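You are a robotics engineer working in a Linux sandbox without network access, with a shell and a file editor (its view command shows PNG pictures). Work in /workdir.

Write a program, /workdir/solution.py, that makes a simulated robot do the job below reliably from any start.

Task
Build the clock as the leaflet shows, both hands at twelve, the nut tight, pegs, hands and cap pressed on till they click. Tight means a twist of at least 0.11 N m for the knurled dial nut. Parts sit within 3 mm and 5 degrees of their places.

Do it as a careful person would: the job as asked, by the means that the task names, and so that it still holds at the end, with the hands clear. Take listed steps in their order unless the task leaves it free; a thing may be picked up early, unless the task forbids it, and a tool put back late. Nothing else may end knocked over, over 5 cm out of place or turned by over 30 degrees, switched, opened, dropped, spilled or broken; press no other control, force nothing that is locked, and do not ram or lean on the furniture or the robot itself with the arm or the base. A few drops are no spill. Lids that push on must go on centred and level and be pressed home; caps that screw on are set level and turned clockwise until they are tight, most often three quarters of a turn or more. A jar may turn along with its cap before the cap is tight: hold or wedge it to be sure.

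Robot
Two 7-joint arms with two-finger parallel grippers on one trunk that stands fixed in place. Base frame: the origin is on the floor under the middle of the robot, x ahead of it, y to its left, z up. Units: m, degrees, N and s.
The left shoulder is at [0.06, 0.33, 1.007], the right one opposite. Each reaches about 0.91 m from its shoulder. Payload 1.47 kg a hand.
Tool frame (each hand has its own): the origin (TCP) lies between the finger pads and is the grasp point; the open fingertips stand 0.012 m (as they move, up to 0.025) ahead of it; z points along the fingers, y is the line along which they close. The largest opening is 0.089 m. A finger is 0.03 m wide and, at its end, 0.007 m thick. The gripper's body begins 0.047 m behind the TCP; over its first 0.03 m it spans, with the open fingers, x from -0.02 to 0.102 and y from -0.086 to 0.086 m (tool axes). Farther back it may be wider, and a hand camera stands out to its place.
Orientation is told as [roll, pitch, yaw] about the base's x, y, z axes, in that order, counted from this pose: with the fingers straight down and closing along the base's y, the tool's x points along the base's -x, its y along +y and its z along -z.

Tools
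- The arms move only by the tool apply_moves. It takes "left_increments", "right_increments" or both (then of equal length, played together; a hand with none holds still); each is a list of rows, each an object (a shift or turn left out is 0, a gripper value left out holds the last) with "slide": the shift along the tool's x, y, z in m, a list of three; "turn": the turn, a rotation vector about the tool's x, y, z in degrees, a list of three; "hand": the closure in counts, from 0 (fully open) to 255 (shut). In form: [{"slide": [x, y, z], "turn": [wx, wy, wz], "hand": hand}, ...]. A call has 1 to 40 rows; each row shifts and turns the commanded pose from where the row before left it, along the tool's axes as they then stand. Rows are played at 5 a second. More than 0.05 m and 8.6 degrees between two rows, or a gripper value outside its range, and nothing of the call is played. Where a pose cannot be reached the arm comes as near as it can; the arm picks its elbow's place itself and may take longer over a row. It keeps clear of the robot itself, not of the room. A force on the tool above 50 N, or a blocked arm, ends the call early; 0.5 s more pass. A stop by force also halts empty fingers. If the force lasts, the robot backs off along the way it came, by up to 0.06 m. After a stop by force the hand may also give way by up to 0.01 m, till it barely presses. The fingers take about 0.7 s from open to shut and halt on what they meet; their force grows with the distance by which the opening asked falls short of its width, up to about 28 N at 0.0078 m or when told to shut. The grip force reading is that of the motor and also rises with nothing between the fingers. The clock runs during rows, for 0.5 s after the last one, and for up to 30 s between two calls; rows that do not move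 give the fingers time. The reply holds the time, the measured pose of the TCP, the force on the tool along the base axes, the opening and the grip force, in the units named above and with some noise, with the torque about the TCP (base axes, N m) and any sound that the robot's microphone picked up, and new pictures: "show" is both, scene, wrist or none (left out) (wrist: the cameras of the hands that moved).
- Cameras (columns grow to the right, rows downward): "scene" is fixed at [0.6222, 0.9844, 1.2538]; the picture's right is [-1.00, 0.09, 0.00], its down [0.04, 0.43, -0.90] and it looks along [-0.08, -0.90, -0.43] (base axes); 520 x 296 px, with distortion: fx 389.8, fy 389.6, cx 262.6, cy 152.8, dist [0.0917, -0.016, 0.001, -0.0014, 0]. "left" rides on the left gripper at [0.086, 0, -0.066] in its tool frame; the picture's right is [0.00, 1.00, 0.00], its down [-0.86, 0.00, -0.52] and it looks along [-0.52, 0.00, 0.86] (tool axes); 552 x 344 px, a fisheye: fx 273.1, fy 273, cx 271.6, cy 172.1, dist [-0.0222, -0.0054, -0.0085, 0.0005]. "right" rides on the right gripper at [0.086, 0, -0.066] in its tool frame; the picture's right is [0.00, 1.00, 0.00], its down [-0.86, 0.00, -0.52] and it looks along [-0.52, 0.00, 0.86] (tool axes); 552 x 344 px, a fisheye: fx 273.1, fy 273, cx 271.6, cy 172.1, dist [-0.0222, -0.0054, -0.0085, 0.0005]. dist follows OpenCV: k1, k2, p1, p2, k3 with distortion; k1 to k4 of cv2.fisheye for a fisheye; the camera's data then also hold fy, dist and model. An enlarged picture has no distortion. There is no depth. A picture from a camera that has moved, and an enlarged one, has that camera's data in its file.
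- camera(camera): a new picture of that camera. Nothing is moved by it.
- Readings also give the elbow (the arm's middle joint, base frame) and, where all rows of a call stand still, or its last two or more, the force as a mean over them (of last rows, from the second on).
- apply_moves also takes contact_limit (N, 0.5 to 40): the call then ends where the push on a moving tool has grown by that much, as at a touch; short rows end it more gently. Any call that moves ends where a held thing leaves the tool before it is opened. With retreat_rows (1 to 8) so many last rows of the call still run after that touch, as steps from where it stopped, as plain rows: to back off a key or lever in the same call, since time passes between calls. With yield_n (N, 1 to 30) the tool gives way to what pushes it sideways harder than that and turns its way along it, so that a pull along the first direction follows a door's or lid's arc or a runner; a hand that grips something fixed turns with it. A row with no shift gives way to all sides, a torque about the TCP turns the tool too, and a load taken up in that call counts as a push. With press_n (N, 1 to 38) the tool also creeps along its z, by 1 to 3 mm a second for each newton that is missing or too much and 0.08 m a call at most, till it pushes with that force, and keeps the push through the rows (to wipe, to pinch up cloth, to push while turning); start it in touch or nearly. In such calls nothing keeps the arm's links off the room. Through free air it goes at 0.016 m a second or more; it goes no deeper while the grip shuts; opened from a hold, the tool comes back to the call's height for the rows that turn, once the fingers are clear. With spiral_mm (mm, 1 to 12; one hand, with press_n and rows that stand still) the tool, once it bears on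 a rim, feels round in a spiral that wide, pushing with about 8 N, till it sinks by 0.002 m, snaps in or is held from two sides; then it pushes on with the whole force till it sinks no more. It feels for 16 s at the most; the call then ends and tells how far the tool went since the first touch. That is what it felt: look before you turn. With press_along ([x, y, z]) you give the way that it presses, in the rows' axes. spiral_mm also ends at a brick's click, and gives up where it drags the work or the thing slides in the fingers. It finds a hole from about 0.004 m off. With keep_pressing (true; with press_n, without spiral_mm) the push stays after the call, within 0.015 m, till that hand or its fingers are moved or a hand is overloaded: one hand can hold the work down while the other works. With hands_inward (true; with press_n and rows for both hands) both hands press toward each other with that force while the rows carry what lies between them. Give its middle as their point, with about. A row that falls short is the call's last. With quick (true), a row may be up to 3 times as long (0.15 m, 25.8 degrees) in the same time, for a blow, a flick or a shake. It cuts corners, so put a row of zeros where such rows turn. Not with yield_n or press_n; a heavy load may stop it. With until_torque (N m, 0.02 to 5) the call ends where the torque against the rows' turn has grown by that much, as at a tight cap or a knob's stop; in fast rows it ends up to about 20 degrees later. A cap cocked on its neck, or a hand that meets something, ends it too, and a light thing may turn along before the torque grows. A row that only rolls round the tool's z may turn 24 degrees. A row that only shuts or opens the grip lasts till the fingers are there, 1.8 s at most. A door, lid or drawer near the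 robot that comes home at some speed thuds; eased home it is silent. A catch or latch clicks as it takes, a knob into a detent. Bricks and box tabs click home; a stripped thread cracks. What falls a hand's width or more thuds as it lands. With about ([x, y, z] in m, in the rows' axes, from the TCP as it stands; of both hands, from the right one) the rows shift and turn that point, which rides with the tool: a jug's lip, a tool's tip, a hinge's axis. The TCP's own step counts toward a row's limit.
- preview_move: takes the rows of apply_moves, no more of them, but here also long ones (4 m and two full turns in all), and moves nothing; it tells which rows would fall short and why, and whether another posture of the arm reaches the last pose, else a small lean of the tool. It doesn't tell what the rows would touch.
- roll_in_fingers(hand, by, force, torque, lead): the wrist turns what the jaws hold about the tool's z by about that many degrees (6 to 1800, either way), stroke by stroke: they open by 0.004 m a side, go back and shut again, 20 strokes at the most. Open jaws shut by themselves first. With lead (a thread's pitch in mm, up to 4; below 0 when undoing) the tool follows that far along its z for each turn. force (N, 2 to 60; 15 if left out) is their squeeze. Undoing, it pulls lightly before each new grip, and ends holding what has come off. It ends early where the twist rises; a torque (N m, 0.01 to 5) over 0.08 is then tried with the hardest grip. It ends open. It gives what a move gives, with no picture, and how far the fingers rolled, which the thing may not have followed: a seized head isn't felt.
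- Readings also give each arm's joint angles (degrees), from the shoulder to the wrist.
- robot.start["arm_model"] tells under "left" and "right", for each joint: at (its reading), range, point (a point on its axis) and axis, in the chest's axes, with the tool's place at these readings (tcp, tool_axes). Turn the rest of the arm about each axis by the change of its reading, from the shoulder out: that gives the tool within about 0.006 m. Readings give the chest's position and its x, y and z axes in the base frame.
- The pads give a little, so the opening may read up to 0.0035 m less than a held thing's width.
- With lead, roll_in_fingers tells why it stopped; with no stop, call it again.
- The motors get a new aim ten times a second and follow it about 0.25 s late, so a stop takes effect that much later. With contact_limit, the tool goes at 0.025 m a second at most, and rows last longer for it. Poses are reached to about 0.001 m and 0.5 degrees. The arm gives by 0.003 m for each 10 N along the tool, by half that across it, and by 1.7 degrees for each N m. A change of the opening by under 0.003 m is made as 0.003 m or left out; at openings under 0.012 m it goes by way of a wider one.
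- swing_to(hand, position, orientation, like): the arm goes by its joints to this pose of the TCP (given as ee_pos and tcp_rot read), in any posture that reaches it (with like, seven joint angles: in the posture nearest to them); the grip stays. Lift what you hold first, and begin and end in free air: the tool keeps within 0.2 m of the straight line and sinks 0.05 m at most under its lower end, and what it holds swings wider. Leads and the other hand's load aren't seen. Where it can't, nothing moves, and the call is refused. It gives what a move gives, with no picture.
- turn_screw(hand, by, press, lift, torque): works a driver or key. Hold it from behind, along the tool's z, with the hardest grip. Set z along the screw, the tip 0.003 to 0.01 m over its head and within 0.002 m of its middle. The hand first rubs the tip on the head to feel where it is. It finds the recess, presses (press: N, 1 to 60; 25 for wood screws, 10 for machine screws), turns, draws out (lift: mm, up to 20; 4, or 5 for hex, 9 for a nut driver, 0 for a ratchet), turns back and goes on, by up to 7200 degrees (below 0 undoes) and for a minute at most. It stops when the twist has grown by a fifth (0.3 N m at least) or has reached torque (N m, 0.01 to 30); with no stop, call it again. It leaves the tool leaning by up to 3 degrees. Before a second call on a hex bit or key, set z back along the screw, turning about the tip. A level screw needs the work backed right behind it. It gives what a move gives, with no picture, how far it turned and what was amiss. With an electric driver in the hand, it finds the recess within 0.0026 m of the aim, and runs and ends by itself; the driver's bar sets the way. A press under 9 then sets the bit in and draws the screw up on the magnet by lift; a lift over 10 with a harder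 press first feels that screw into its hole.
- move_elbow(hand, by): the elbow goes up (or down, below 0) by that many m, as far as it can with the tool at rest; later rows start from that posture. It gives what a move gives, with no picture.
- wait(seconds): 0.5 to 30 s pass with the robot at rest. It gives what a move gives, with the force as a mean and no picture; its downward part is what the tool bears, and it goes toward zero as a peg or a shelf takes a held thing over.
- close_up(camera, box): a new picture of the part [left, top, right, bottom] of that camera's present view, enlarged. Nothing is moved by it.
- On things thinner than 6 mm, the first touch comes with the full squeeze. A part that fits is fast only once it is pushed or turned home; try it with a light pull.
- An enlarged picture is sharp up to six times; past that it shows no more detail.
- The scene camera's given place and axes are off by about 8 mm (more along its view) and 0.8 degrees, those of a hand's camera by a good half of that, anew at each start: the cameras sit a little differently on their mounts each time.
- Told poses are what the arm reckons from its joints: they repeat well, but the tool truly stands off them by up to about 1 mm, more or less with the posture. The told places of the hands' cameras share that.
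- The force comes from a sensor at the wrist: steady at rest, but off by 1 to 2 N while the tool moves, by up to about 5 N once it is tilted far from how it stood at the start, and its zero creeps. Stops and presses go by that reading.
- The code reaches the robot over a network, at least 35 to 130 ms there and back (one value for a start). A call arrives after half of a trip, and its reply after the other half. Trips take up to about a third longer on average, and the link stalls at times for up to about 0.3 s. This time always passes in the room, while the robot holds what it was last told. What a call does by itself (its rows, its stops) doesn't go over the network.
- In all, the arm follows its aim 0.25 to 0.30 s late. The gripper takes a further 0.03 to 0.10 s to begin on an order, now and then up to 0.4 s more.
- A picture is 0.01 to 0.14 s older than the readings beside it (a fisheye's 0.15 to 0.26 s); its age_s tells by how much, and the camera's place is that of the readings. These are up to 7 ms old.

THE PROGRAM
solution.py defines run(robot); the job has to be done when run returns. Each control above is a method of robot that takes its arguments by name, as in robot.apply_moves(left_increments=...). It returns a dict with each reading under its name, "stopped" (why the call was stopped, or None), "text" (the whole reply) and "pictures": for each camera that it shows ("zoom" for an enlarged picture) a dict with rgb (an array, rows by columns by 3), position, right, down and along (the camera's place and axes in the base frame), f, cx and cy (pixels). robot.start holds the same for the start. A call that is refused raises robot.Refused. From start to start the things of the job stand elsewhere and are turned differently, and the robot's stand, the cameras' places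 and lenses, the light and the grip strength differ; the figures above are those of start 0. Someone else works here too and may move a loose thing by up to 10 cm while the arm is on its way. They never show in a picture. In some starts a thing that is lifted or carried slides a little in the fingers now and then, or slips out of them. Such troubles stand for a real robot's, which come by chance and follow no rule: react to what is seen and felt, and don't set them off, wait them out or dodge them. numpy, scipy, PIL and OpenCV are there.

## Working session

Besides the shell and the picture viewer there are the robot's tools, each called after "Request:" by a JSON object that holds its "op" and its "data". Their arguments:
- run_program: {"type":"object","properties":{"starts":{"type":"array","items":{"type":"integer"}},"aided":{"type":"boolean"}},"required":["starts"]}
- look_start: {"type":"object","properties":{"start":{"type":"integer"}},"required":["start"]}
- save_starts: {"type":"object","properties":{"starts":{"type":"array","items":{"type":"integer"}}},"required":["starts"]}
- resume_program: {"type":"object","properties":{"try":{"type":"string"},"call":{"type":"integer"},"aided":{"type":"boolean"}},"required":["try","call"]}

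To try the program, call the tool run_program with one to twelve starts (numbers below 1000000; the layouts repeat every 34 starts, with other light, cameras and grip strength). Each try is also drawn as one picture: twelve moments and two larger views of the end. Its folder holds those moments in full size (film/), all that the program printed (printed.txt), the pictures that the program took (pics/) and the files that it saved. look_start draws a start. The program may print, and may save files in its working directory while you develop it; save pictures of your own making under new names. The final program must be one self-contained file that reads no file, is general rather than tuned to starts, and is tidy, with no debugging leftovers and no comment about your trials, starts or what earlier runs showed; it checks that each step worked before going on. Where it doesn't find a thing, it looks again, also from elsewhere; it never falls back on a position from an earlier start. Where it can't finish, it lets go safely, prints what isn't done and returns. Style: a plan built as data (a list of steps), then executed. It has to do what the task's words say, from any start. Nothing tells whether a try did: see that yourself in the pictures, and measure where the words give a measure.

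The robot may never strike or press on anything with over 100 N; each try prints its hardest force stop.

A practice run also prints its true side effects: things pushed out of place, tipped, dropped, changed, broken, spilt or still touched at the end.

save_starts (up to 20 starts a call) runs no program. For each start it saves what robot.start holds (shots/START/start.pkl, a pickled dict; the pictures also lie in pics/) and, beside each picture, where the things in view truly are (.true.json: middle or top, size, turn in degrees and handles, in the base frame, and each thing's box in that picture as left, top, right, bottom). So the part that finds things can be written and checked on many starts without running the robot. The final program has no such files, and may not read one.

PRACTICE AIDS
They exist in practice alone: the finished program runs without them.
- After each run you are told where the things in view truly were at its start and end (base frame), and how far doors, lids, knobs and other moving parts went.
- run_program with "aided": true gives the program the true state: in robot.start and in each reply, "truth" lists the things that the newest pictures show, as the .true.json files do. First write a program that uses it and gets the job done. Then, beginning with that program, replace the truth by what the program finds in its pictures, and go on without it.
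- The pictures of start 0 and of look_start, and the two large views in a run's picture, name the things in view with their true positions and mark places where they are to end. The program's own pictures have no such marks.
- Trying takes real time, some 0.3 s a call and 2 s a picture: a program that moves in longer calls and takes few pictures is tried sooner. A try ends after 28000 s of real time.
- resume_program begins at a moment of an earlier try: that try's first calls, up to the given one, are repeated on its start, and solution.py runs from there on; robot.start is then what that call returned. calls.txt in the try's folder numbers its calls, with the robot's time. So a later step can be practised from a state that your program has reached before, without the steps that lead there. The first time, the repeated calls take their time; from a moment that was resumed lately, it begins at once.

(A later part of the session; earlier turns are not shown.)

Request:
{"op": "run_program", "data": {"starts": [34,35,36,38,39,44,45,48,49,50,52,53]}}

```text
start 34: the program ran to its end; ended at 2288 s after 1603 calls; force stops 0; side effects: none; picture: runs/046_start34/film.png
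truly, at the start (base frame, m): clock case middle [0.693, 0.034, 0.76], turned -89.0 degrees; clock movement middle [0.548, 0.281, 0.776], turned -90.0 degrees; printed clock dial middle [0.684, 0.358, 0.785], turned -90.0 degrees; rubber washer middle [0.537, 0.366, 0.759], turned -90.0 degrees; brass washer middle [0.537, 0.438, 0.759], turned -90.0 degrees; teal hour peg middle [0.505, -0.272, 0.75], turned -152.0 degrees; teal hour peg middle [0.547, -0.298, 0.76], turned -145.0 degrees; orange hour peg middle [0.627, -0.226, 0.762], turned -87.0 degrees; teal hour peg middle [0.622, -0.131, 0.762], turned -87.0 degrees; teal hour peg middle [0.588, -0.113, 0.756], turned -77.0 degrees; orange hour peg middle [0.693, -0.076, 0.75], turned -32.0 degrees; teal hour peg middle [0.603, -0.165, 0.756], turned -175.0 degrees; teal hour peg middle [0.63, -0.273, 0.762], turned -87.0 degrees; orange hour peg middle [0.645, -0.324, 0.756], turned -108.0 degrees; teal hour peg middle [0.692, -0.162, 0.756], turned 34.0 degrees; teal hour peg middle [0.68, -0.223, 0.762], turned -87.0 degrees
truly, at the end (base frame, m): clock case middle [0.688, 0.032, 0.76], turned -89.0 degrees; clock movement middle [0.676, 0.032, 0.777], turned -90.0 degrees; printed clock dial middle [0.67, 0.032, 0.77], turned -89.0 degrees; rubber washer middle [0.67, 0.032, 0.767], turned -121.0 degrees; brass washer middle [0.67, 0.032, 0.772], turned -136.0 degrees; teal hour peg middle [0.722, 0.063, 0.77], turned -33.0 degrees; teal hour peg middle [0.617, 0.062, 0.77], turned -47.0 degrees; orange hour peg middle [0.609, 0.032, 0.771], turned -64.0 degrees; teal hour peg middle [0.64, -0.021, 0.77], turned -78.0 degrees; teal hour peg middle [0.7, 0.085, 0.77], turned -144.0 degrees; orange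 hour peg middle [0.731, 0.033, 0.77], turned -10.0 degrees; teal hour peg middle [0.639, 0.084, 0.77], turned -12.0 degrees; teal hour peg middle [0.701, -0.02, 0.77], turned -71.0 degrees; orange hour peg middle [0.67, 0.093, 0.77], turned -12.0 degrees; teal hour peg middle [0.618, 0.001, 0.77], turned -42.0 degrees; teal hour peg middle [0.723, 0.002, 0.77], turned -73.0 degrees
built

start 35: the program ran to its end; ended at 2443 s after 1758 calls; force stops 0; side effects: none; picture: runs/046_start35/film.png
truly, at the start (base frame, m): clock case middle [0.644, -0.043, 0.757], turned -79.0 degrees; clock movement middle [0.49, 0.237, 0.773], turned -89.0 degrees; printed clock dial middle [0.625, 0.315, 0.782], turned -89.0 degrees; rubber washer middle [0.478, 0.322, 0.757], turned -89.0 degrees; brass washer middle [0.476, 0.393, 0.756], turned -89.0 degrees; teal hour peg middle [0.552, -0.304, 0.753], turned -37.0 degrees; teal hour peg middle [0.582, -0.394, 0.753], turned 147.0 degrees; orange hour peg middle [0.61, -0.311, 0.753], turned 50.0 degrees; teal hour peg middle [0.609, -0.209, 0.76], turned -83.0 degrees; teal hour peg middle [0.56, -0.16, 0.748], turned 130.0 degrees; orange hour peg middle [0.667, -0.152, 0.748], turned 39.0 degrees; teal hour peg middle [0.615, -0.256, 0.76], turned -83.0 degrees; teal hour peg middle [0.626, -0.406, 0.753], turned -97.0 degrees; orange hour peg middle [0.728, -0.349, 0.753], turned 3.0 degrees; teal hour peg middle [0.641, -0.244, 0.753], turned -12.0 degrees; teal hour peg middle [0.705, -0.307, 0.753], turned 117.0 degrees
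truly, at the end (base frame, m): clock case middle [0.636, -0.038, 0.757], turned -78.0 degrees; clock movement middle [0.623, -0.04, 0.775], turned -78.0 degrees; printed clock dial middle [0.617, -0.042, 0.767], turned -78.0 degrees; rubber washer middle [0.617, -0.041, 0.764], turned -59.0 degrees; brass washer middle [0.617, -0.042, 0.77], turned -95.0 degrees; teal hour peg middle [0.637, 0.016, 0.768], turned -37.0 degrees; teal hour peg middle [0.573, -0.082, 0.768], turned -46.0 degrees; orange hour peg middle [0.63, -0.101, 0.768], turned -26.0 degrees; teal hour peg middle [0.663, -0.001, 0.767], turned -66.0 degrees; teal hour peg middle [0.599, -0.099, 0.768], turned -37.0 degrees; orange hour peg middle [0.605, 0.018, 0.768], turned -26.0 degrees; teal hour peg middle [0.658, -0.087, 0.768], turned -72.0 degrees; teal hour peg middle [0.577, 0.004, 0.768], turned -38.0 degrees; orange hour peg middle [0.677, -0.029, 0.768], turned -42.0 degrees; teal hour peg middle [0.675, -0.06, 0.768], turned -43.0 degrees; teal hour peg middle [0.56, -0.023, 0.768], turned -44.0 degrees
built

start 36: the program ran to its end; ended at 2433 s after 1768 calls; force stops 0; side effects: none; picture: runs/046_start36/film.png
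truly, at the start (base frame, m): clock case middle [0.649, 0.151, 0.761], turned -83.0 degrees; clock movement middle [0.489, 0.358, 0.778], turned -85.0 degrees; printed clock dial middle [0.629, 0.455, 0.788], turned -85.0 degrees; rubber washer middle [0.469, 0.45, 0.76], turned -85.0 degrees; brass washer middle [0.462, 0.527, 0.76], turned -85.0 degrees; teal hour peg middle [0.572, -0.168, 0.756], turned 84.0 degrees; teal hour peg middle [0.54, -0.227, 0.756], turned 20.0 degrees; orange hour peg middle [0.605, -0.151, 0.763], turned -83.0 degrees; teal hour peg middle [0.581, -0.026, 0.756], turned -44.0 degrees; teal hour peg middle [0.481, 0.007, 0.75], turned 163.0 degrees; orange hour peg middle [0.649, -0.007, 0.757], turned -26.0 degrees; teal hour peg middle [0.593, -0.089, 0.756], turned -31.0 degrees; teal hour peg middle [0.62, -0.23, 0.756], turned -21.0 degrees; orange hour peg middle [0.668, -0.223, 0.756], turned -29.0 degrees; teal hour peg middle [0.655, -0.093, 0.763], turned -83.0 degrees; teal hour peg middle [0.645, -0.152, 0.756], turned -14.0 degrees
truly, at the end (base frame, m): clock case middle [0.641, 0.149, 0.761], turned -85.0 degrees; clock movement middle [0.628, 0.147, 0.779], turned -85.0 degrees; printed clock dial middle [0.621, 0.147, 0.771], turned -85.0 degrees; rubber washer middle [0.622, 0.146, 0.768], turned -58.0 degrees; brass washer middle [0.621, 0.147, 0.774], turned -110.0 degrees; teal hour peg middle [0.584, 0.202, 0.772], turned -25.0 degrees; teal hour peg middle [0.562, 0.176, 0.772], turned -27.0 degrees; orange hour peg middle [0.687, 0.153, 0.772], turned -67.0 degrees; teal hour peg middle [0.567, 0.11, 0.772], turned 19.0 degrees; teal hour peg middle [0.676, 0.185, 0.772], turned -14.0 degrees; orange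 hour peg middle [0.616, 0.213, 0.772], turned -46.0 degrees; teal hour peg middle [0.65, 0.207, 0.772], turned -15.0 degrees; teal hour peg middle [0.659, 0.093, 0.772], turned -33.0 degrees; orange hour peg middle [0.627, 0.082, 0.772], turned -58.0 degrees; teal hour peg middle [0.681, 0.119, 0.772], turned -68.0 degrees; teal hour peg middle [0.594, 0.088, 0.772], turned -15.0 degrees
  trouble: the movement has moved
built

start 38: the program ran to its end; ended at 2884 s after 2141 calls; force stops 0; side effects: none; picture: runs/046_start38/film.png
truly, at the start (base frame, m): clock case middle [0.75, -0.085, 0.765], turned -95.0 degrees; clock movement middle [0.644, 0.166, 0.782], turned -90.0 degrees; printed clock dial middle [0.788, 0.247, 0.791], turned -90.0 degrees; rubber washer middle [0.632, 0.256, 0.764], turned -90.0 degrees; brass washer middle [0.632, 0.331, 0.764], turned -90.0 degrees; teal hour peg middle [0.582, -0.357, 0.768], turned -95.0 degrees; teal hour peg middle [0.582, -0.384, 0.761], turned -22.0 degrees; orange hour peg middle [0.632, -0.337, 0.761], turned -74.0 degrees; teal hour peg middle [0.631, -0.209, 0.755], turned 9.0 degrees; teal hour peg middle [0.573, -0.188, 0.755], turned -51.0 degrees; orange hour peg middle [0.677, -0.259, 0.761], turned -33.0 degrees; teal hour peg middle [0.665, -0.285, 0.761], turned -39.0 degrees; teal hour peg middle [0.609, -0.399, 0.761], turned -73.0 degrees; orange hour peg middle [0.681, -0.431, 0.761], turned 10.0 degrees; teal hour peg middle [0.718, -0.302, 0.761], turned -105.0 degrees; teal hour peg middle [0.691, -0.366, 0.768], turned -95.0 degrees
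truly, at the end (base frame, m): clock case middle [0.742, -0.081, 0.765], turned -95.0 degrees; clock movement middle [0.728, -0.08, 0.783], turned -95.0 degrees; printed clock dial middle [0.722, -0.08, 0.775], turned -95.0 degrees; rubber washer middle [0.722, -0.079, 0.772], turned -76.0 degrees; brass washer middle [0.722, -0.079, 0.778], turned -101.0 degrees; teal hour peg middle [0.749, -0.138, 0.776], turned -75.0 degrees; teal hour peg middle [0.696, -0.021, 0.776], turned -37.0 degrees; orange hour peg middle [0.728, -0.016, 0.776], turned -16.0 degrees; teal hour peg middle [0.664, -0.106, 0.776], turned -17.0 degrees; teal hour peg middle [0.759, -0.027, 0.776], turned 64.0 degrees; orange hour peg middle [0.659, -0.074, 0.776], turned -33.0 degrees; teal hour peg middle [0.781, -0.053, 0.776], turned -27.0 degrees; teal hour peg middle [0.67, -0.043, 0.776], turned -29.0 degrees; orange hour peg middle [0.786, -0.085, 0.776], turned -41.0 degrees; teal hour peg middle [0.686, -0.132, 0.776], turned -90.0 degrees; teal hour peg middle [0.775, -0.116, 0.776], turned -72.0 degrees
  trouble: something is in the way of the orange peg
  trouble: something is in the way of the orange peg
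  trouble: something is in the way of the orange peg
  trouble: stopped in row 4 (right hand): the held thing left the tool; the commanded pose is now the measured one
  trouble: the teal peg is not in the fingers
  trouble: stopped in row 4 (right hand): the held thing left the tool; the commanded pose is now the measured one
  trouble: the nut does not get tight
built

start 39: the program ran to its end; ended at 2330 s after 1685 calls; force stops 0; side effects: none; picture: runs/046_start39/film.png
truly, at the start (base frame, m): clock case middle [0.66, -0.092, 0.76], turned -91.0 degrees; clock movement middle [0.58, 0.184, 0.777], turned -90.0 degrees; printed clock dial middle [0.723, 0.264, 0.786], turned -90.0 degrees; rubber washer middle [0.569, 0.274, 0.759], turned -90.0 degrees; brass washer middle [0.568, 0.348, 0.759], turned -90.0 degrees; teal hour peg middle [0.481, -0.321, 0.75], turned 129.0 degrees; teal hour peg middle [0.552, -0.377, 0.763], turned -91.0 degrees; orange hour peg middle [0.608, -0.329, 0.763], turned -91.0 degrees; teal hour peg middle [0.61, -0.23, 0.763], turned -91.0 degrees; teal hour peg middle [0.547, -0.196, 0.757], turned -69.0 degrees; teal hour peg middle [0.609, -0.279, 0.763], turned -91.0 degrees; teal hour peg middle [0.582, -0.37, 0.756], turned -159.0 degrees; orange hour peg middle [0.633, -0.36, 0.756], turned 19.0 degrees; teal hour peg middle [0.642, -0.29, 0.756], turned -35.0 degrees; teal hour peg middle [0.662, -0.33, 0.763], turned -91.0 degrees; orange hour peg middle [0.539, -0.288, 0.756], turned -180.0 degrees
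truly, at the end (base frame, m): clock case middle [0.652, -0.092, 0.76], turned -93.0 degrees; clock movement middle [0.639, -0.091, 0.778], turned -93.0 degrees; printed clock dial middle [0.632, -0.091, 0.77], turned -93.0 degrees; rubber washer middle [0.632, -0.091, 0.767], turned -81.0 degrees; brass washer middle [0.632, -0.091, 0.773], turned -131.0 degrees; teal hour peg middle [0.579, -0.057, 0.771], turned -25.0 degrees; teal hour peg middle [0.604, -0.035, 0.771], turned -55.0 degrees; orange hour peg middle [0.63, -0.154, 0.771], turned -75.0 degrees; teal hour peg middle [0.689, -0.062, 0.771], turned -78.0 degrees; teal hour peg middle [0.576, -0.12, 0.772], turned 22.0 degrees; orange hour peg middle [0.636, -0.028, 0.771], turned -73.0 degrees; teal hour peg middle [0.598, -0.144, 0.771], turned -79.0 degrees; teal hour peg middle [0.667, -0.038, 0.771], turned -5.0 degrees; orange hour peg middle [0.696, -0.094, 0.771], turned -24.0 degrees; teal hour peg middle [0.662, -0.147, 0.771], turned -88.0 degrees; teal hour peg middle [0.686, -0.125, 0.771], turned -74.0 degrees
  trouble: stopped in row 6 (right hand): the held thing left the tool; the commanded pose is now the measured one
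  trouble: stopped (right hand): the held thing left the tool; the commanded pose is now the measured one
built

start 44: the program ran to its end; ended at 2651 s after 1897 calls; force stops 0; side effects: none; picture: runs/046_start44/film.png
truly, at the start (base frame, m): clock case middle [0.746, -0.105, 0.756], turned -89.0 degrees; clock movement middle [0.618, 0.176, 0.772], turned -82.0 degrees; printed clock dial middle [0.745, 0.272, 0.781], turned -82.0 degrees; rubber washer middle [0.595, 0.26, 0.755], turned -82.0 degrees; brass washer middle [0.585, 0.332, 0.755], turned -82.0 degrees; teal hour peg middle [0.605, -0.337, 0.752], turned -8.0 degrees; teal hour peg middle [0.61, -0.378, 0.751], turned 22.0 degrees; orange hour peg middle [0.663, -0.331, 0.751], turned -51.0 degrees; teal hour peg middle [0.685, -0.247, 0.758], turned -88.0 degrees; teal hour peg middle [0.61, -0.256, 0.751], turned -29.0 degrees; teal hour peg middle [0.663, -0.274, 0.751], turned 29.0 degrees; teal hour peg middle [0.655, -0.422, 0.751], turned -81.0 degrees; orange hour peg middle [0.729, -0.385, 0.751], turned -22.0 degrees; teal hour peg middle [0.71, -0.296, 0.751], turned -85.0 degrees; teal hour peg middle [0.756, -0.322, 0.751], turned -81.0 degrees; orange hour peg middle [0.633, -0.297, 0.758], turned -88.0 degrees
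truly, at the end (base frame, m): clock case middle [0.736, -0.099, 0.756], turned -89.0 degrees; clock movement middle [0.723, -0.1, 0.773], turned -89.0 degrees; printed clock dial middle [0.717, -0.1, 0.765], turned -89.0 degrees; rubber washer middle [0.718, -0.1, 0.762], turned -111.0 degrees; brass washer middle [0.717, -0.1, 0.768], turned -110.0 degrees; teal hour peg middle [0.747, -0.045, 0.766], turned 6.0 degrees; teal hour peg middle [0.663, -0.07, 0.766], turned -43.0 degrees; orange hour peg middle [0.656, -0.101, 0.766], turned -24.0 degrees; teal hour peg middle [0.772, -0.129, 0.766], turned -84.0 degrees; teal hour peg middle [0.77, -0.068, 0.766], turned 94.0 degrees; orange hour peg middle [0.719, -0.161, 0.766], turned -26.0 degrees; teal hour peg middle [0.665, -0.132, 0.766], turned -47.0 degrees; teal hour peg middle [0.685, -0.047, 0.766], turned -42.0 degrees; orange hour peg middle [0.779, -0.098, 0.766], turned -19.0 degrees; teal hour peg middle [0.688, -0.154, 0.766], turned -25.0 degrees; teal hour peg middle [0.75, -0.152, 0.766], turned -24.0 degrees
  trouble: stopped in row 4 (left hand): the arm was blocked; the commanded pose is now the measured one
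  trouble: stopped in row 2 (right hand): the held thing left the tool; the commanded pose is now the measured one
  trouble: the teal peg is not in the fingers
built

start 45: the program ran to its end; ended at 2584 s after 1873 calls; force stops 0; side effects: none; picture: runs/046_start45/film.png
truly, at the start (base frame, m): clock case middle [0.701, 0.008, 0.754], turned -87.0 degrees; clock movement middle [0.563, 0.239, 0.771], turned -85.0 degrees; printed clock dial middle [0.704, 0.333, 0.781], turned -85.0 degrees; rubber washer middle [0.544, 0.331, 0.753], turned -85.0 degrees; brass washer middle [0.538, 0.407, 0.753], turned -85.0 degrees; teal hour peg middle [0.541, -0.273, 0.75], turned 146.0 degrees; teal hour peg middle [0.567, -0.334, 0.757], turned -87.0 degrees; orange hour peg middle [0.621, -0.28, 0.757], turned -87.0 degrees; teal hour peg middle [0.599, -0.121, 0.743], turned 114.0 degrees; teal hour peg middle [0.488, -0.191, 0.743], turned 68.0 degrees; orange hour peg middle [0.651, -0.156, 0.75], turned 35.0 degrees; teal hour peg middle [0.616, -0.215, 0.75], turned 15.0 degrees; teal hour peg middle [0.604, -0.336, 0.75], turned -100.0 degrees; orange hour peg middle [0.727, -0.344, 0.75], turned 14.0 degrees; teal hour peg middle [0.675, -0.226, 0.757], turned -87.0 degrees; teal hour peg middle [0.654, -0.296, 0.75], turned -2.0 degrees
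truly, at the end (base frame, m): clock case middle [0.695, 0.01, 0.754], turned -88.0 degrees; clock movement middle [0.681, 0.01, 0.772], turned -88.0 degrees; printed clock dial middle [0.676, 0.009, 0.764], turned -88.0 degrees; rubber washer middle [0.675, 0.01, 0.761], turned -105.0 degrees; brass washer middle [0.675, 0.009, 0.767], turned -127.0 degrees; teal hour peg middle [0.706, 0.067, 0.765], turned -44.0 degrees; teal hour peg middle [0.731, 0.044, 0.765], turned -57.0 degrees; orange hour peg middle [0.678, -0.056, 0.765], turned -69.0 degrees; teal hour peg middle [0.617, 0.04, 0.765], turned 164.0 degrees; teal hour peg middle [0.71, -0.046, 0.765], turned -154.0 degrees; orange hour peg middle [0.61, 0.007, 0.765], turned -13.0 degrees; teal hour peg middle [0.62, -0.026, 0.765], turned 49.0 degrees; teal hour peg middle [0.641, 0.065, 0.765], turned -60.0 degrees; orange hour peg middle [0.741, 0.012, 0.765], turned -20.0 degrees; teal hour peg middle [0.733, -0.022, 0.765], turned -75.0 degrees; teal hour peg middle [0.645, -0.049, 0.765], turned -16.0 degrees
  trouble: something is in the way of the teal peg
  trouble: the part does not sit in its place
  trouble: no brass washer is found
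  trouble: no brass washer is found
  trouble: no brass washer is found
  trouble: no brass washer is found
FAILED 18 put the brass washer on the shaft

start 48: the program ran to its end; ended at 2409 s after 1735 calls; force stops 0; side effects: none; picture: runs/046_start48/film.png
truly, at the start (base frame, m): clock case middle [0.67, -0.062, 0.747], turned -89.0 degrees; clock movement middle [0.573, 0.189, 0.765], turned -156.0 degrees; printed clock dial middle [0.721, 0.286, 0.772], turned -89.0 degrees; rubber washer middle [0.574, 0.294, 0.746], turned -89.0 degrees; brass washer middle [0.573, 0.365, 0.746], turned -89.0 degrees; teal hour peg middle [0.504, -0.315, 0.743], turned 37.0 degrees; teal hour peg middle [0.514, -0.38, 0.743], turned -1.0 degrees; orange hour peg middle [0.556, -0.331, 0.743], turned 7.0 degrees; teal hour peg middle [0.537, -0.162, 0.737], turned -157.0 degrees; teal hour peg middle [0.474, -0.225, 0.737], turned -167.0 degrees; orange hour peg middle [0.605, -0.184, 0.747], turned -132.0 degrees; teal hour peg middle [0.558, -0.28, 0.743], turned 110.0 degrees; teal hour peg middle [0.569, -0.357, 0.749], turned -94.0 degrees; orange hour peg middle [0.622, -0.393, 0.743], turned 88.0 degrees; teal hour peg middle [0.648, -0.287, 0.743], turned -19.0 degrees; teal hour peg middle [0.624, -0.314, 0.749], turned -94.0 degrees
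truly, at the end (base frame, m): clock case middle [0.662, -0.057, 0.747], turned -89.0 degrees; clock movement middle [0.649, -0.057, 0.764], turned -89.0 degrees; printed clock dial middle [0.643, -0.057, 0.757], turned -89.0 degrees; rubber washer middle [0.644, -0.057, 0.754], turned -119.0 degrees; brass washer middle [0.643, -0.057, 0.759], turned -125.0 degrees; teal hour peg middle [0.59, -0.028, 0.757], turned -21.0 degrees; teal hour peg middle [0.592, -0.089, 0.757], turned -26.0 degrees; orange hour peg middle [0.583, -0.058, 0.757], turned -48.0 degrees; teal hour peg middle [0.695, -0.026, 0.757], turned -18.0 degrees; teal hour peg middle [0.612, -0.005, 0.757], turned -30.0 degrees; orange hour peg middle [0.642, 0.003, 0.757], turned -39.0 degrees; teal hour peg middle [0.673, -0.004, 0.757], turned -16.0 degrees; teal hour peg middle [0.614, -0.11, 0.757], turned -70.0 degrees; orange hour peg middle [0.645, -0.118, 0.757], turned -138.0 degrees; teal hour peg middle [0.696, -0.087, 0.757], turned -44.0 degrees; teal hour peg middle [0.675, -0.109, 0.757], turned -76.0 degrees
  trouble: the orange peg has moved
built

start 49: the program ran to its end; ended at 1064 s after 829 calls; force stops 0; side effects: none; picture: runs/046_start49/film.png
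truly, at the start (base frame, m): clock case middle [0.721, -0.071, 0.747], turned -92.0 degrees; clock movement middle [0.618, 0.189, 0.763], turned -80.0 degrees; printed clock dial middle [0.737, 0.284, 0.771], turned -80.0 degrees; rubber washer middle [0.594, 0.269, 0.746], turned -80.0 degrees; brass washer middle [0.582, 0.338, 0.746], turned -80.0 degrees; teal hour peg middle [0.561, -0.339, 0.743], turned -49.0 degrees; teal hour peg middle [0.57, -0.428, 0.743], turned 179.0 degrees; orange hour peg middle [0.628, -0.345, 0.75], turned -92.0 degrees; teal hour peg middle [0.557, -0.191, 0.738], turned 36.0 degrees; teal hour peg middle [0.599, -0.225, 0.743], turned 85.0 degrees; orange hour peg middle [0.652, -0.24, 0.743], turned 152.0 degrees; teal hour peg middle [0.629, -0.299, 0.75], turned -92.0 degrees; teal hour peg middle [0.617, -0.387, 0.743], turned -4.0 degrees; orange hour peg middle [0.677, -0.393, 0.75], turned -92.0 degrees; teal hour peg middle [0.68, -0.301, 0.75], turned -92.0 degrees; teal hour peg middle [0.678, -0.347, 0.75], turned -92.0 degrees
truly, at the end (base frame, m): clock case middle [0.721, -0.071, 0.747], turned -92.0 degrees; clock movement middle [0.709, -0.071, 0.764], turned -92.0 degrees; printed clock dial middle [0.737, 0.284, 0.771], turned -80.0 degrees; rubber washer middle [0.704, -0.071, 0.766], turned -97.0 degrees; brass washer middle [0.582, 0.338, 0.746], turned -80.0 degrees; teal hour peg middle [0.561, -0.339, 0.743], turned -49.0 degrees; teal hour peg middle [0.57, -0.428, 0.743], turned 179.0 degrees; orange hour peg middle [0.628, -0.345, 0.75], turned -92.0 degrees; teal hour peg middle [0.557, -0.191, 0.738], turned 36.0 degrees; teal hour peg middle [0.599, -0.225, 0.743], turned 85.0 degrees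; orange hour peg middle [0.652, -0.24, 0.743], turned 152.0 degrees; teal hour peg middle [0.629, -0.299, 0.75], turned -92.0 degrees; teal hour peg middle [0.617, -0.387, 0.743], turned -4.0 degrees; orange hour peg middle [0.677, -0.393, 0.75], turned -92.0 degrees; teal hour peg middle [0.68, -0.301, 0.75], turned -92.0 degrees; teal hour peg middle [0.678, -0.347, 0.75], turned -92.0 degrees
  trouble: the movement has moved
  trouble: stopped in row 20 (left hand): the held thing left the tool; the commanded pose is now the measured one
  trouble: the part does not sit in its place
  trouble: no rubber washer is found
  trouble: no rubber washer is found
  trouble: no rubber washer is found
FAILED 4 put the rubber washer on the shaft

start 50: the program ran to its end; ended at 2044 s after 1540 calls; force stops 0; side effects: none; picture: runs/046_start50/film.png
truly, at the start (base frame, m): clock case middle [0.652, -0.013, 0.766], turned -95.0 degrees; clock movement middle [0.57, 0.253, 0.783], turned -101.0 degrees; printed clock dial middle [0.731, 0.305, 0.792], turned -101.0 degrees; rubber washer middle [0.577, 0.346, 0.765], turned -101.0 degrees; brass washer middle [0.592, 0.422, 0.764], turned -101.0 degrees; teal hour peg middle [0.521, -0.307, 0.761], turned 45.0 degrees; teal hour peg middle [0.532, -0.35, 0.761], turned -18.0 degrees; orange hour peg middle [0.577, -0.303, 0.761], turned 17.0 degrees; teal hour peg middle [0.595, -0.145, 0.762], turned -117.0 degrees; teal hour peg middle [0.531, -0.173, 0.768], turned -95.0 degrees; orange hour peg middle [0.662, -0.185, 0.761], turned -42.0 degrees; teal hour peg middle [0.583, -0.228, 0.768], turned -95.0 degrees; teal hour peg middle [0.566, -0.342, 0.761], turned -95.0 degrees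; orange hour peg middle [0.617, -0.333, 0.761], turned 144.0 degrees; teal hour peg middle [0.62, -0.231, 0.761], turned 46.0 degrees; teal hour peg middle [0.616, -0.274, 0.761], turned -39.0 degrees
truly, at the end (base frame, m): clock case middle [0.649, -0.013, 0.766], turned -94.0 degrees; clock movement middle [0.635, -0.013, 0.784], turned -94.0 degrees; printed clock dial middle [0.63, -0.012, 0.776], turned -94.0 degrees; rubber washer middle [0.629, -0.012, 0.773], turned -148.0 degrees; brass washer middle [0.63, -0.012, 0.779], turned -139.0 degrees; teal hour peg middle [0.574, 0.025, 0.777], turned -40.0 degrees; teal hour peg middle [0.658, -0.071, 0.777], turned 137.0 degrees; orange hour peg middle [0.695, -0.016, 0.777], turned -84.0 degrees; teal hour peg middle [0.666, 0.043, 0.777], turned -14.0 degrees; teal hour peg middle [0.688, 0.017, 0.777], turned -84.0 degrees; orange hour peg middle [0.563, -0.007, 0.777], turned -21.0 degrees; teal hour peg middle [0.684, -0.048, 0.777], turned -80.0 degrees; teal hour peg middle [0.6, 0.047, 0.777], turned -62.0 degrees; orange hour peg middle [0.634, 0.054, 0.777], turned -14.0 degrees; teal hour peg middle [0.592, -0.066, 0.777], turned -24.0 degrees; teal hour peg middle [0.57, -0.041, 0.777], turned -32.0 degrees
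  trouble: the orange peg has moved
  trouble: stopped in row 4 (right hand): the held thing left the tool; the commanded pose is now the measured one
  trouble: stopped in row 4 (right hand): the held thing left the tool; the commanded pose is now the measured one
  trouble: stopped in row 4 (right hand): the held thing left the tool; the commanded pose is now the measured one
  trouble: the nut is not in the fingers
  trouble: the nut is not in the fingers
  trouble: the nut is not in the fingers
  trouble: the nut is not in the fingers
FAILED 19 screw the nut tight

start 52: the program ran to its end; ended at 1126 s after 896 calls; force stops 0; side effects: none; picture: runs/046_start52/film.png
truly, at the start (base frame, m): clock case middle [0.653, 0.027, 0.767], turned -87.0 degrees; clock movement middle [0.538, 0.245, 0.785], turned -85.0 degrees; printed clock dial middle [0.684, 0.344, 0.795], turned -85.0 degrees; rubber washer middle [0.518, 0.34, 0.766], turned -85.0 degrees; brass washer middle [0.511, 0.42, 0.765], turned -85.0 degrees; teal hour peg middle [0.508, -0.224, 0.762], turned 39.0 degrees; teal hour peg middle [0.516, -0.288, 0.762], turned 120.0 degrees; orange hour peg middle [0.588, -0.221, 0.762], turned 25.0 degrees; teal hour peg middle [0.592, -0.135, 0.769], turned -91.0 degrees; teal hour peg middle [0.533, -0.113, 0.762], turned 51.0 degrees; orange hour peg middle [0.625, -0.103, 0.763], turned -47.0 degrees; teal hour peg middle [0.591, -0.188, 0.769], turned -91.0 degrees; teal hour peg middle [0.578, -0.282, 0.762], turned -74.0 degrees; orange hour peg middle [0.672, -0.338, 0.762], turned 5.0 degrees; teal hour peg middle [0.65, -0.189, 0.769], turned -91.0 degrees; teal hour peg middle [0.634, -0.222, 0.762], turned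 57.0 degrees
truly, at the end (base frame, m): clock case middle [0.653, 0.027, 0.767], turned -87.0 degrees; clock movement middle [0.638, 0.027, 0.786], turned -87.0 degrees; printed clock dial middle [0.684, 0.344, 0.795], turned -85.0 degrees; rubber washer middle [0.632, 0.027, 0.788], turned -74.0 degrees; brass washer middle [0.511, 0.42, 0.765], turned -85.0 degrees; teal hour peg middle [0.508, -0.224, 0.762], turned 39.0 degrees; teal hour peg middle [0.516, -0.288, 0.762], turned 120.0 degrees; orange hour peg middle [0.588, -0.221, 0.762], turned 25.0 degrees; teal hour peg middle [0.592, -0.135, 0.769], turned -91.0 degrees; teal hour peg middle [0.533, -0.113, 0.762], turned 51.0 degrees; orange hour peg middle [0.625, -0.103, 0.763], turned -47.0 degrees; teal hour peg middle [0.591, -0.188, 0.769], turned -91.0 degrees; teal hour peg middle [0.578, -0.282, 0.762], turned -74.0 degrees; orange hour peg middle [0.672, -0.338, 0.762], turned 5.0 degrees; teal hour peg middle [0.65, -0.189, 0.769], turned -91.0 degrees; teal hour peg middle [0.634, -0.222, 0.762], turned 57.0 degrees
  trouble: the part does not sit in its place
  trouble: no rubber washer is found
  trouble: no rubber washer is found
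  trouble: no rubber washer is found
  trouble: no rubber washer is found
FAILED 4 put the rubber washer on the shaft

start 53: the program ran to its end; ended at 2615 s after 1992 calls; force stops 0; side effects: none; picture: runs/046_start53/film.png
truly, at the start (base frame, m): clock case middle [0.694, 0.119, 0.757], turned -83.0 degrees; clock movement middle [0.569, 0.393, 0.773], turned -95.0 degrees; printed clock dial middle [0.712, 0.457, 0.782], turned -95.0 degrees; rubber washer middle [0.566, 0.479, 0.756], turned -95.0 degrees; brass washer middle [0.572, 0.549, 0.756], turned -95.0 degrees; teal hour peg middle [0.585, -0.208, 0.753], turned 82.0 degrees; teal hour peg middle [0.591, -0.249, 0.753], turned 92.0 degrees; orange hour peg middle [0.686, -0.191, 0.753], turned 121.0 degrees; teal hour peg middle [0.645, -0.032, 0.758], turned -87.0 degrees; teal hour peg middle [0.592, -0.07, 0.76], turned -86.0 degrees; orange hour peg middle [0.707, -0.009, 0.747], turned -120.0 degrees; teal hour peg middle [0.648, -0.114, 0.76], turned -86.0 degrees; teal hour peg middle [0.645, -0.242, 0.753], turned 92.0 degrees; orange hour peg middle [0.748, -0.259, 0.753], turned 123.0 degrees; teal hour peg middle [0.7, -0.11, 0.76], turned -86.0 degrees; teal hour peg middle [0.703, -0.157, 0.76], turned -86.0 degrees
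truly, at the end (base frame, m): clock case middle [0.688, 0.122, 0.757], turned -84.0 degrees; clock movement middle [0.676, 0.12, 0.774], turned -84.0 degrees; printed clock dial middle [0.671, 0.12, 0.767], turned -84.0 degrees; rubber washer middle [0.671, 0.119, 0.764], turned -124.0 degrees; brass washer middle [0.671, 0.12, 0.769], turned -136.0 degrees; teal hour peg middle [0.719, 0.156, 0.768], turned -4.0 degrees; teal hour peg middle [0.694, 0.175, 0.767], turned 173.0 degrees; orange hour peg middle [0.61, 0.113, 0.768], turned -32.0 degrees; teal hour peg middle [0.621, 0.084, 0.768], turned -11.0 degrees; teal hour peg middle [0.615, 0.144, 0.767], turned -69.0 degrees; orange hour peg middle [0.73, 0.127, 0.768], turned -51.0 degrees; teal hour peg middle [0.646, 0.064, 0.767], turned -72.0 degrees; teal hour peg middle [0.634, 0.168, 0.768], turned -26.0 degrees; orange hour peg middle [0.663, 0.18, 0.768], turned -26.0 degrees; teal hour peg middle [0.726, 0.096, 0.767], turned -72.0 degrees; teal hour peg middle [0.706, 0.071, 0.767], turned -68.0 degrees
  trouble: stopped (left hand): the held thing left the tool; the commanded pose is now the measured one
  trouble: the teal peg does not go into place
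  trouble: the part does not sit in its place
  trouble: no brass washer is found
  trouble: no brass washer is found
  trouble: no brass washer is found
  trouble: no brass washer is found
FAILED 18 put the brass washer on the shaft
```

```bash
cd /workdir && ls && ls src dev && wc -l src/*.py && ls -d */046* 2>/dev/null | head -20
```

```text
dev
pics
runs
shots
solution.py
src
start0
v
dev:
_cal.py
base.py
build.py
cal1.py
cal2.pkl
cal2.py
cal3.py
cal4.pkl
cal4.py
cl.py
col1.py
col2.py
col3.py
dim1.py
dim2.py
e1.py
e2.py
e3.py
e4.py
e5.py
ed.py
f1.py
grid.py
head.py
hook.py
kin.py
lg.sh
load.py
main.py
mont.py
mv.py
mv1.py
p1.py
p2.py
pos1.py
q1.py
q10.py
q11.py
q12.py
q2.py
q3.py
q4.py
q5.py
q6.py
q7.py
q8.py
q9.py
rec.py
replay.py
s1.py
s2.py
s3.py
s4.py
sh.py
show1.py
show2.py
show3.py
show4.py
show5.py
sz.py
t1.py
t2.py
tr.py
truth.py
x1.py
x10.py
x11.py
x12.py
x13.py
x14.py
x2.py
x3.py
x4.py
x5.py
x6.py
x7.py
x8.py
x9.py
xlib.py
y1.py

src:
a_core.py
b_calib.py
c_parts.py
d_grips.py
e_bench.py
f_steps.py
   602 src/a_core.py
   159 src/b_calib.py
   346 src/c_parts.py
   141 src/d_grips.py
   492 src/e_bench.py
   550 src/f_steps.py
  2290 total
runs/046_start34
runs/046_start35
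runs/046_start36
runs/046_start38
runs/046_start39
runs/046_start44
runs/046_start45
runs/046_start48
runs/046_start49
runs/046_start50
runs/046_start52
runs/046_start53
```

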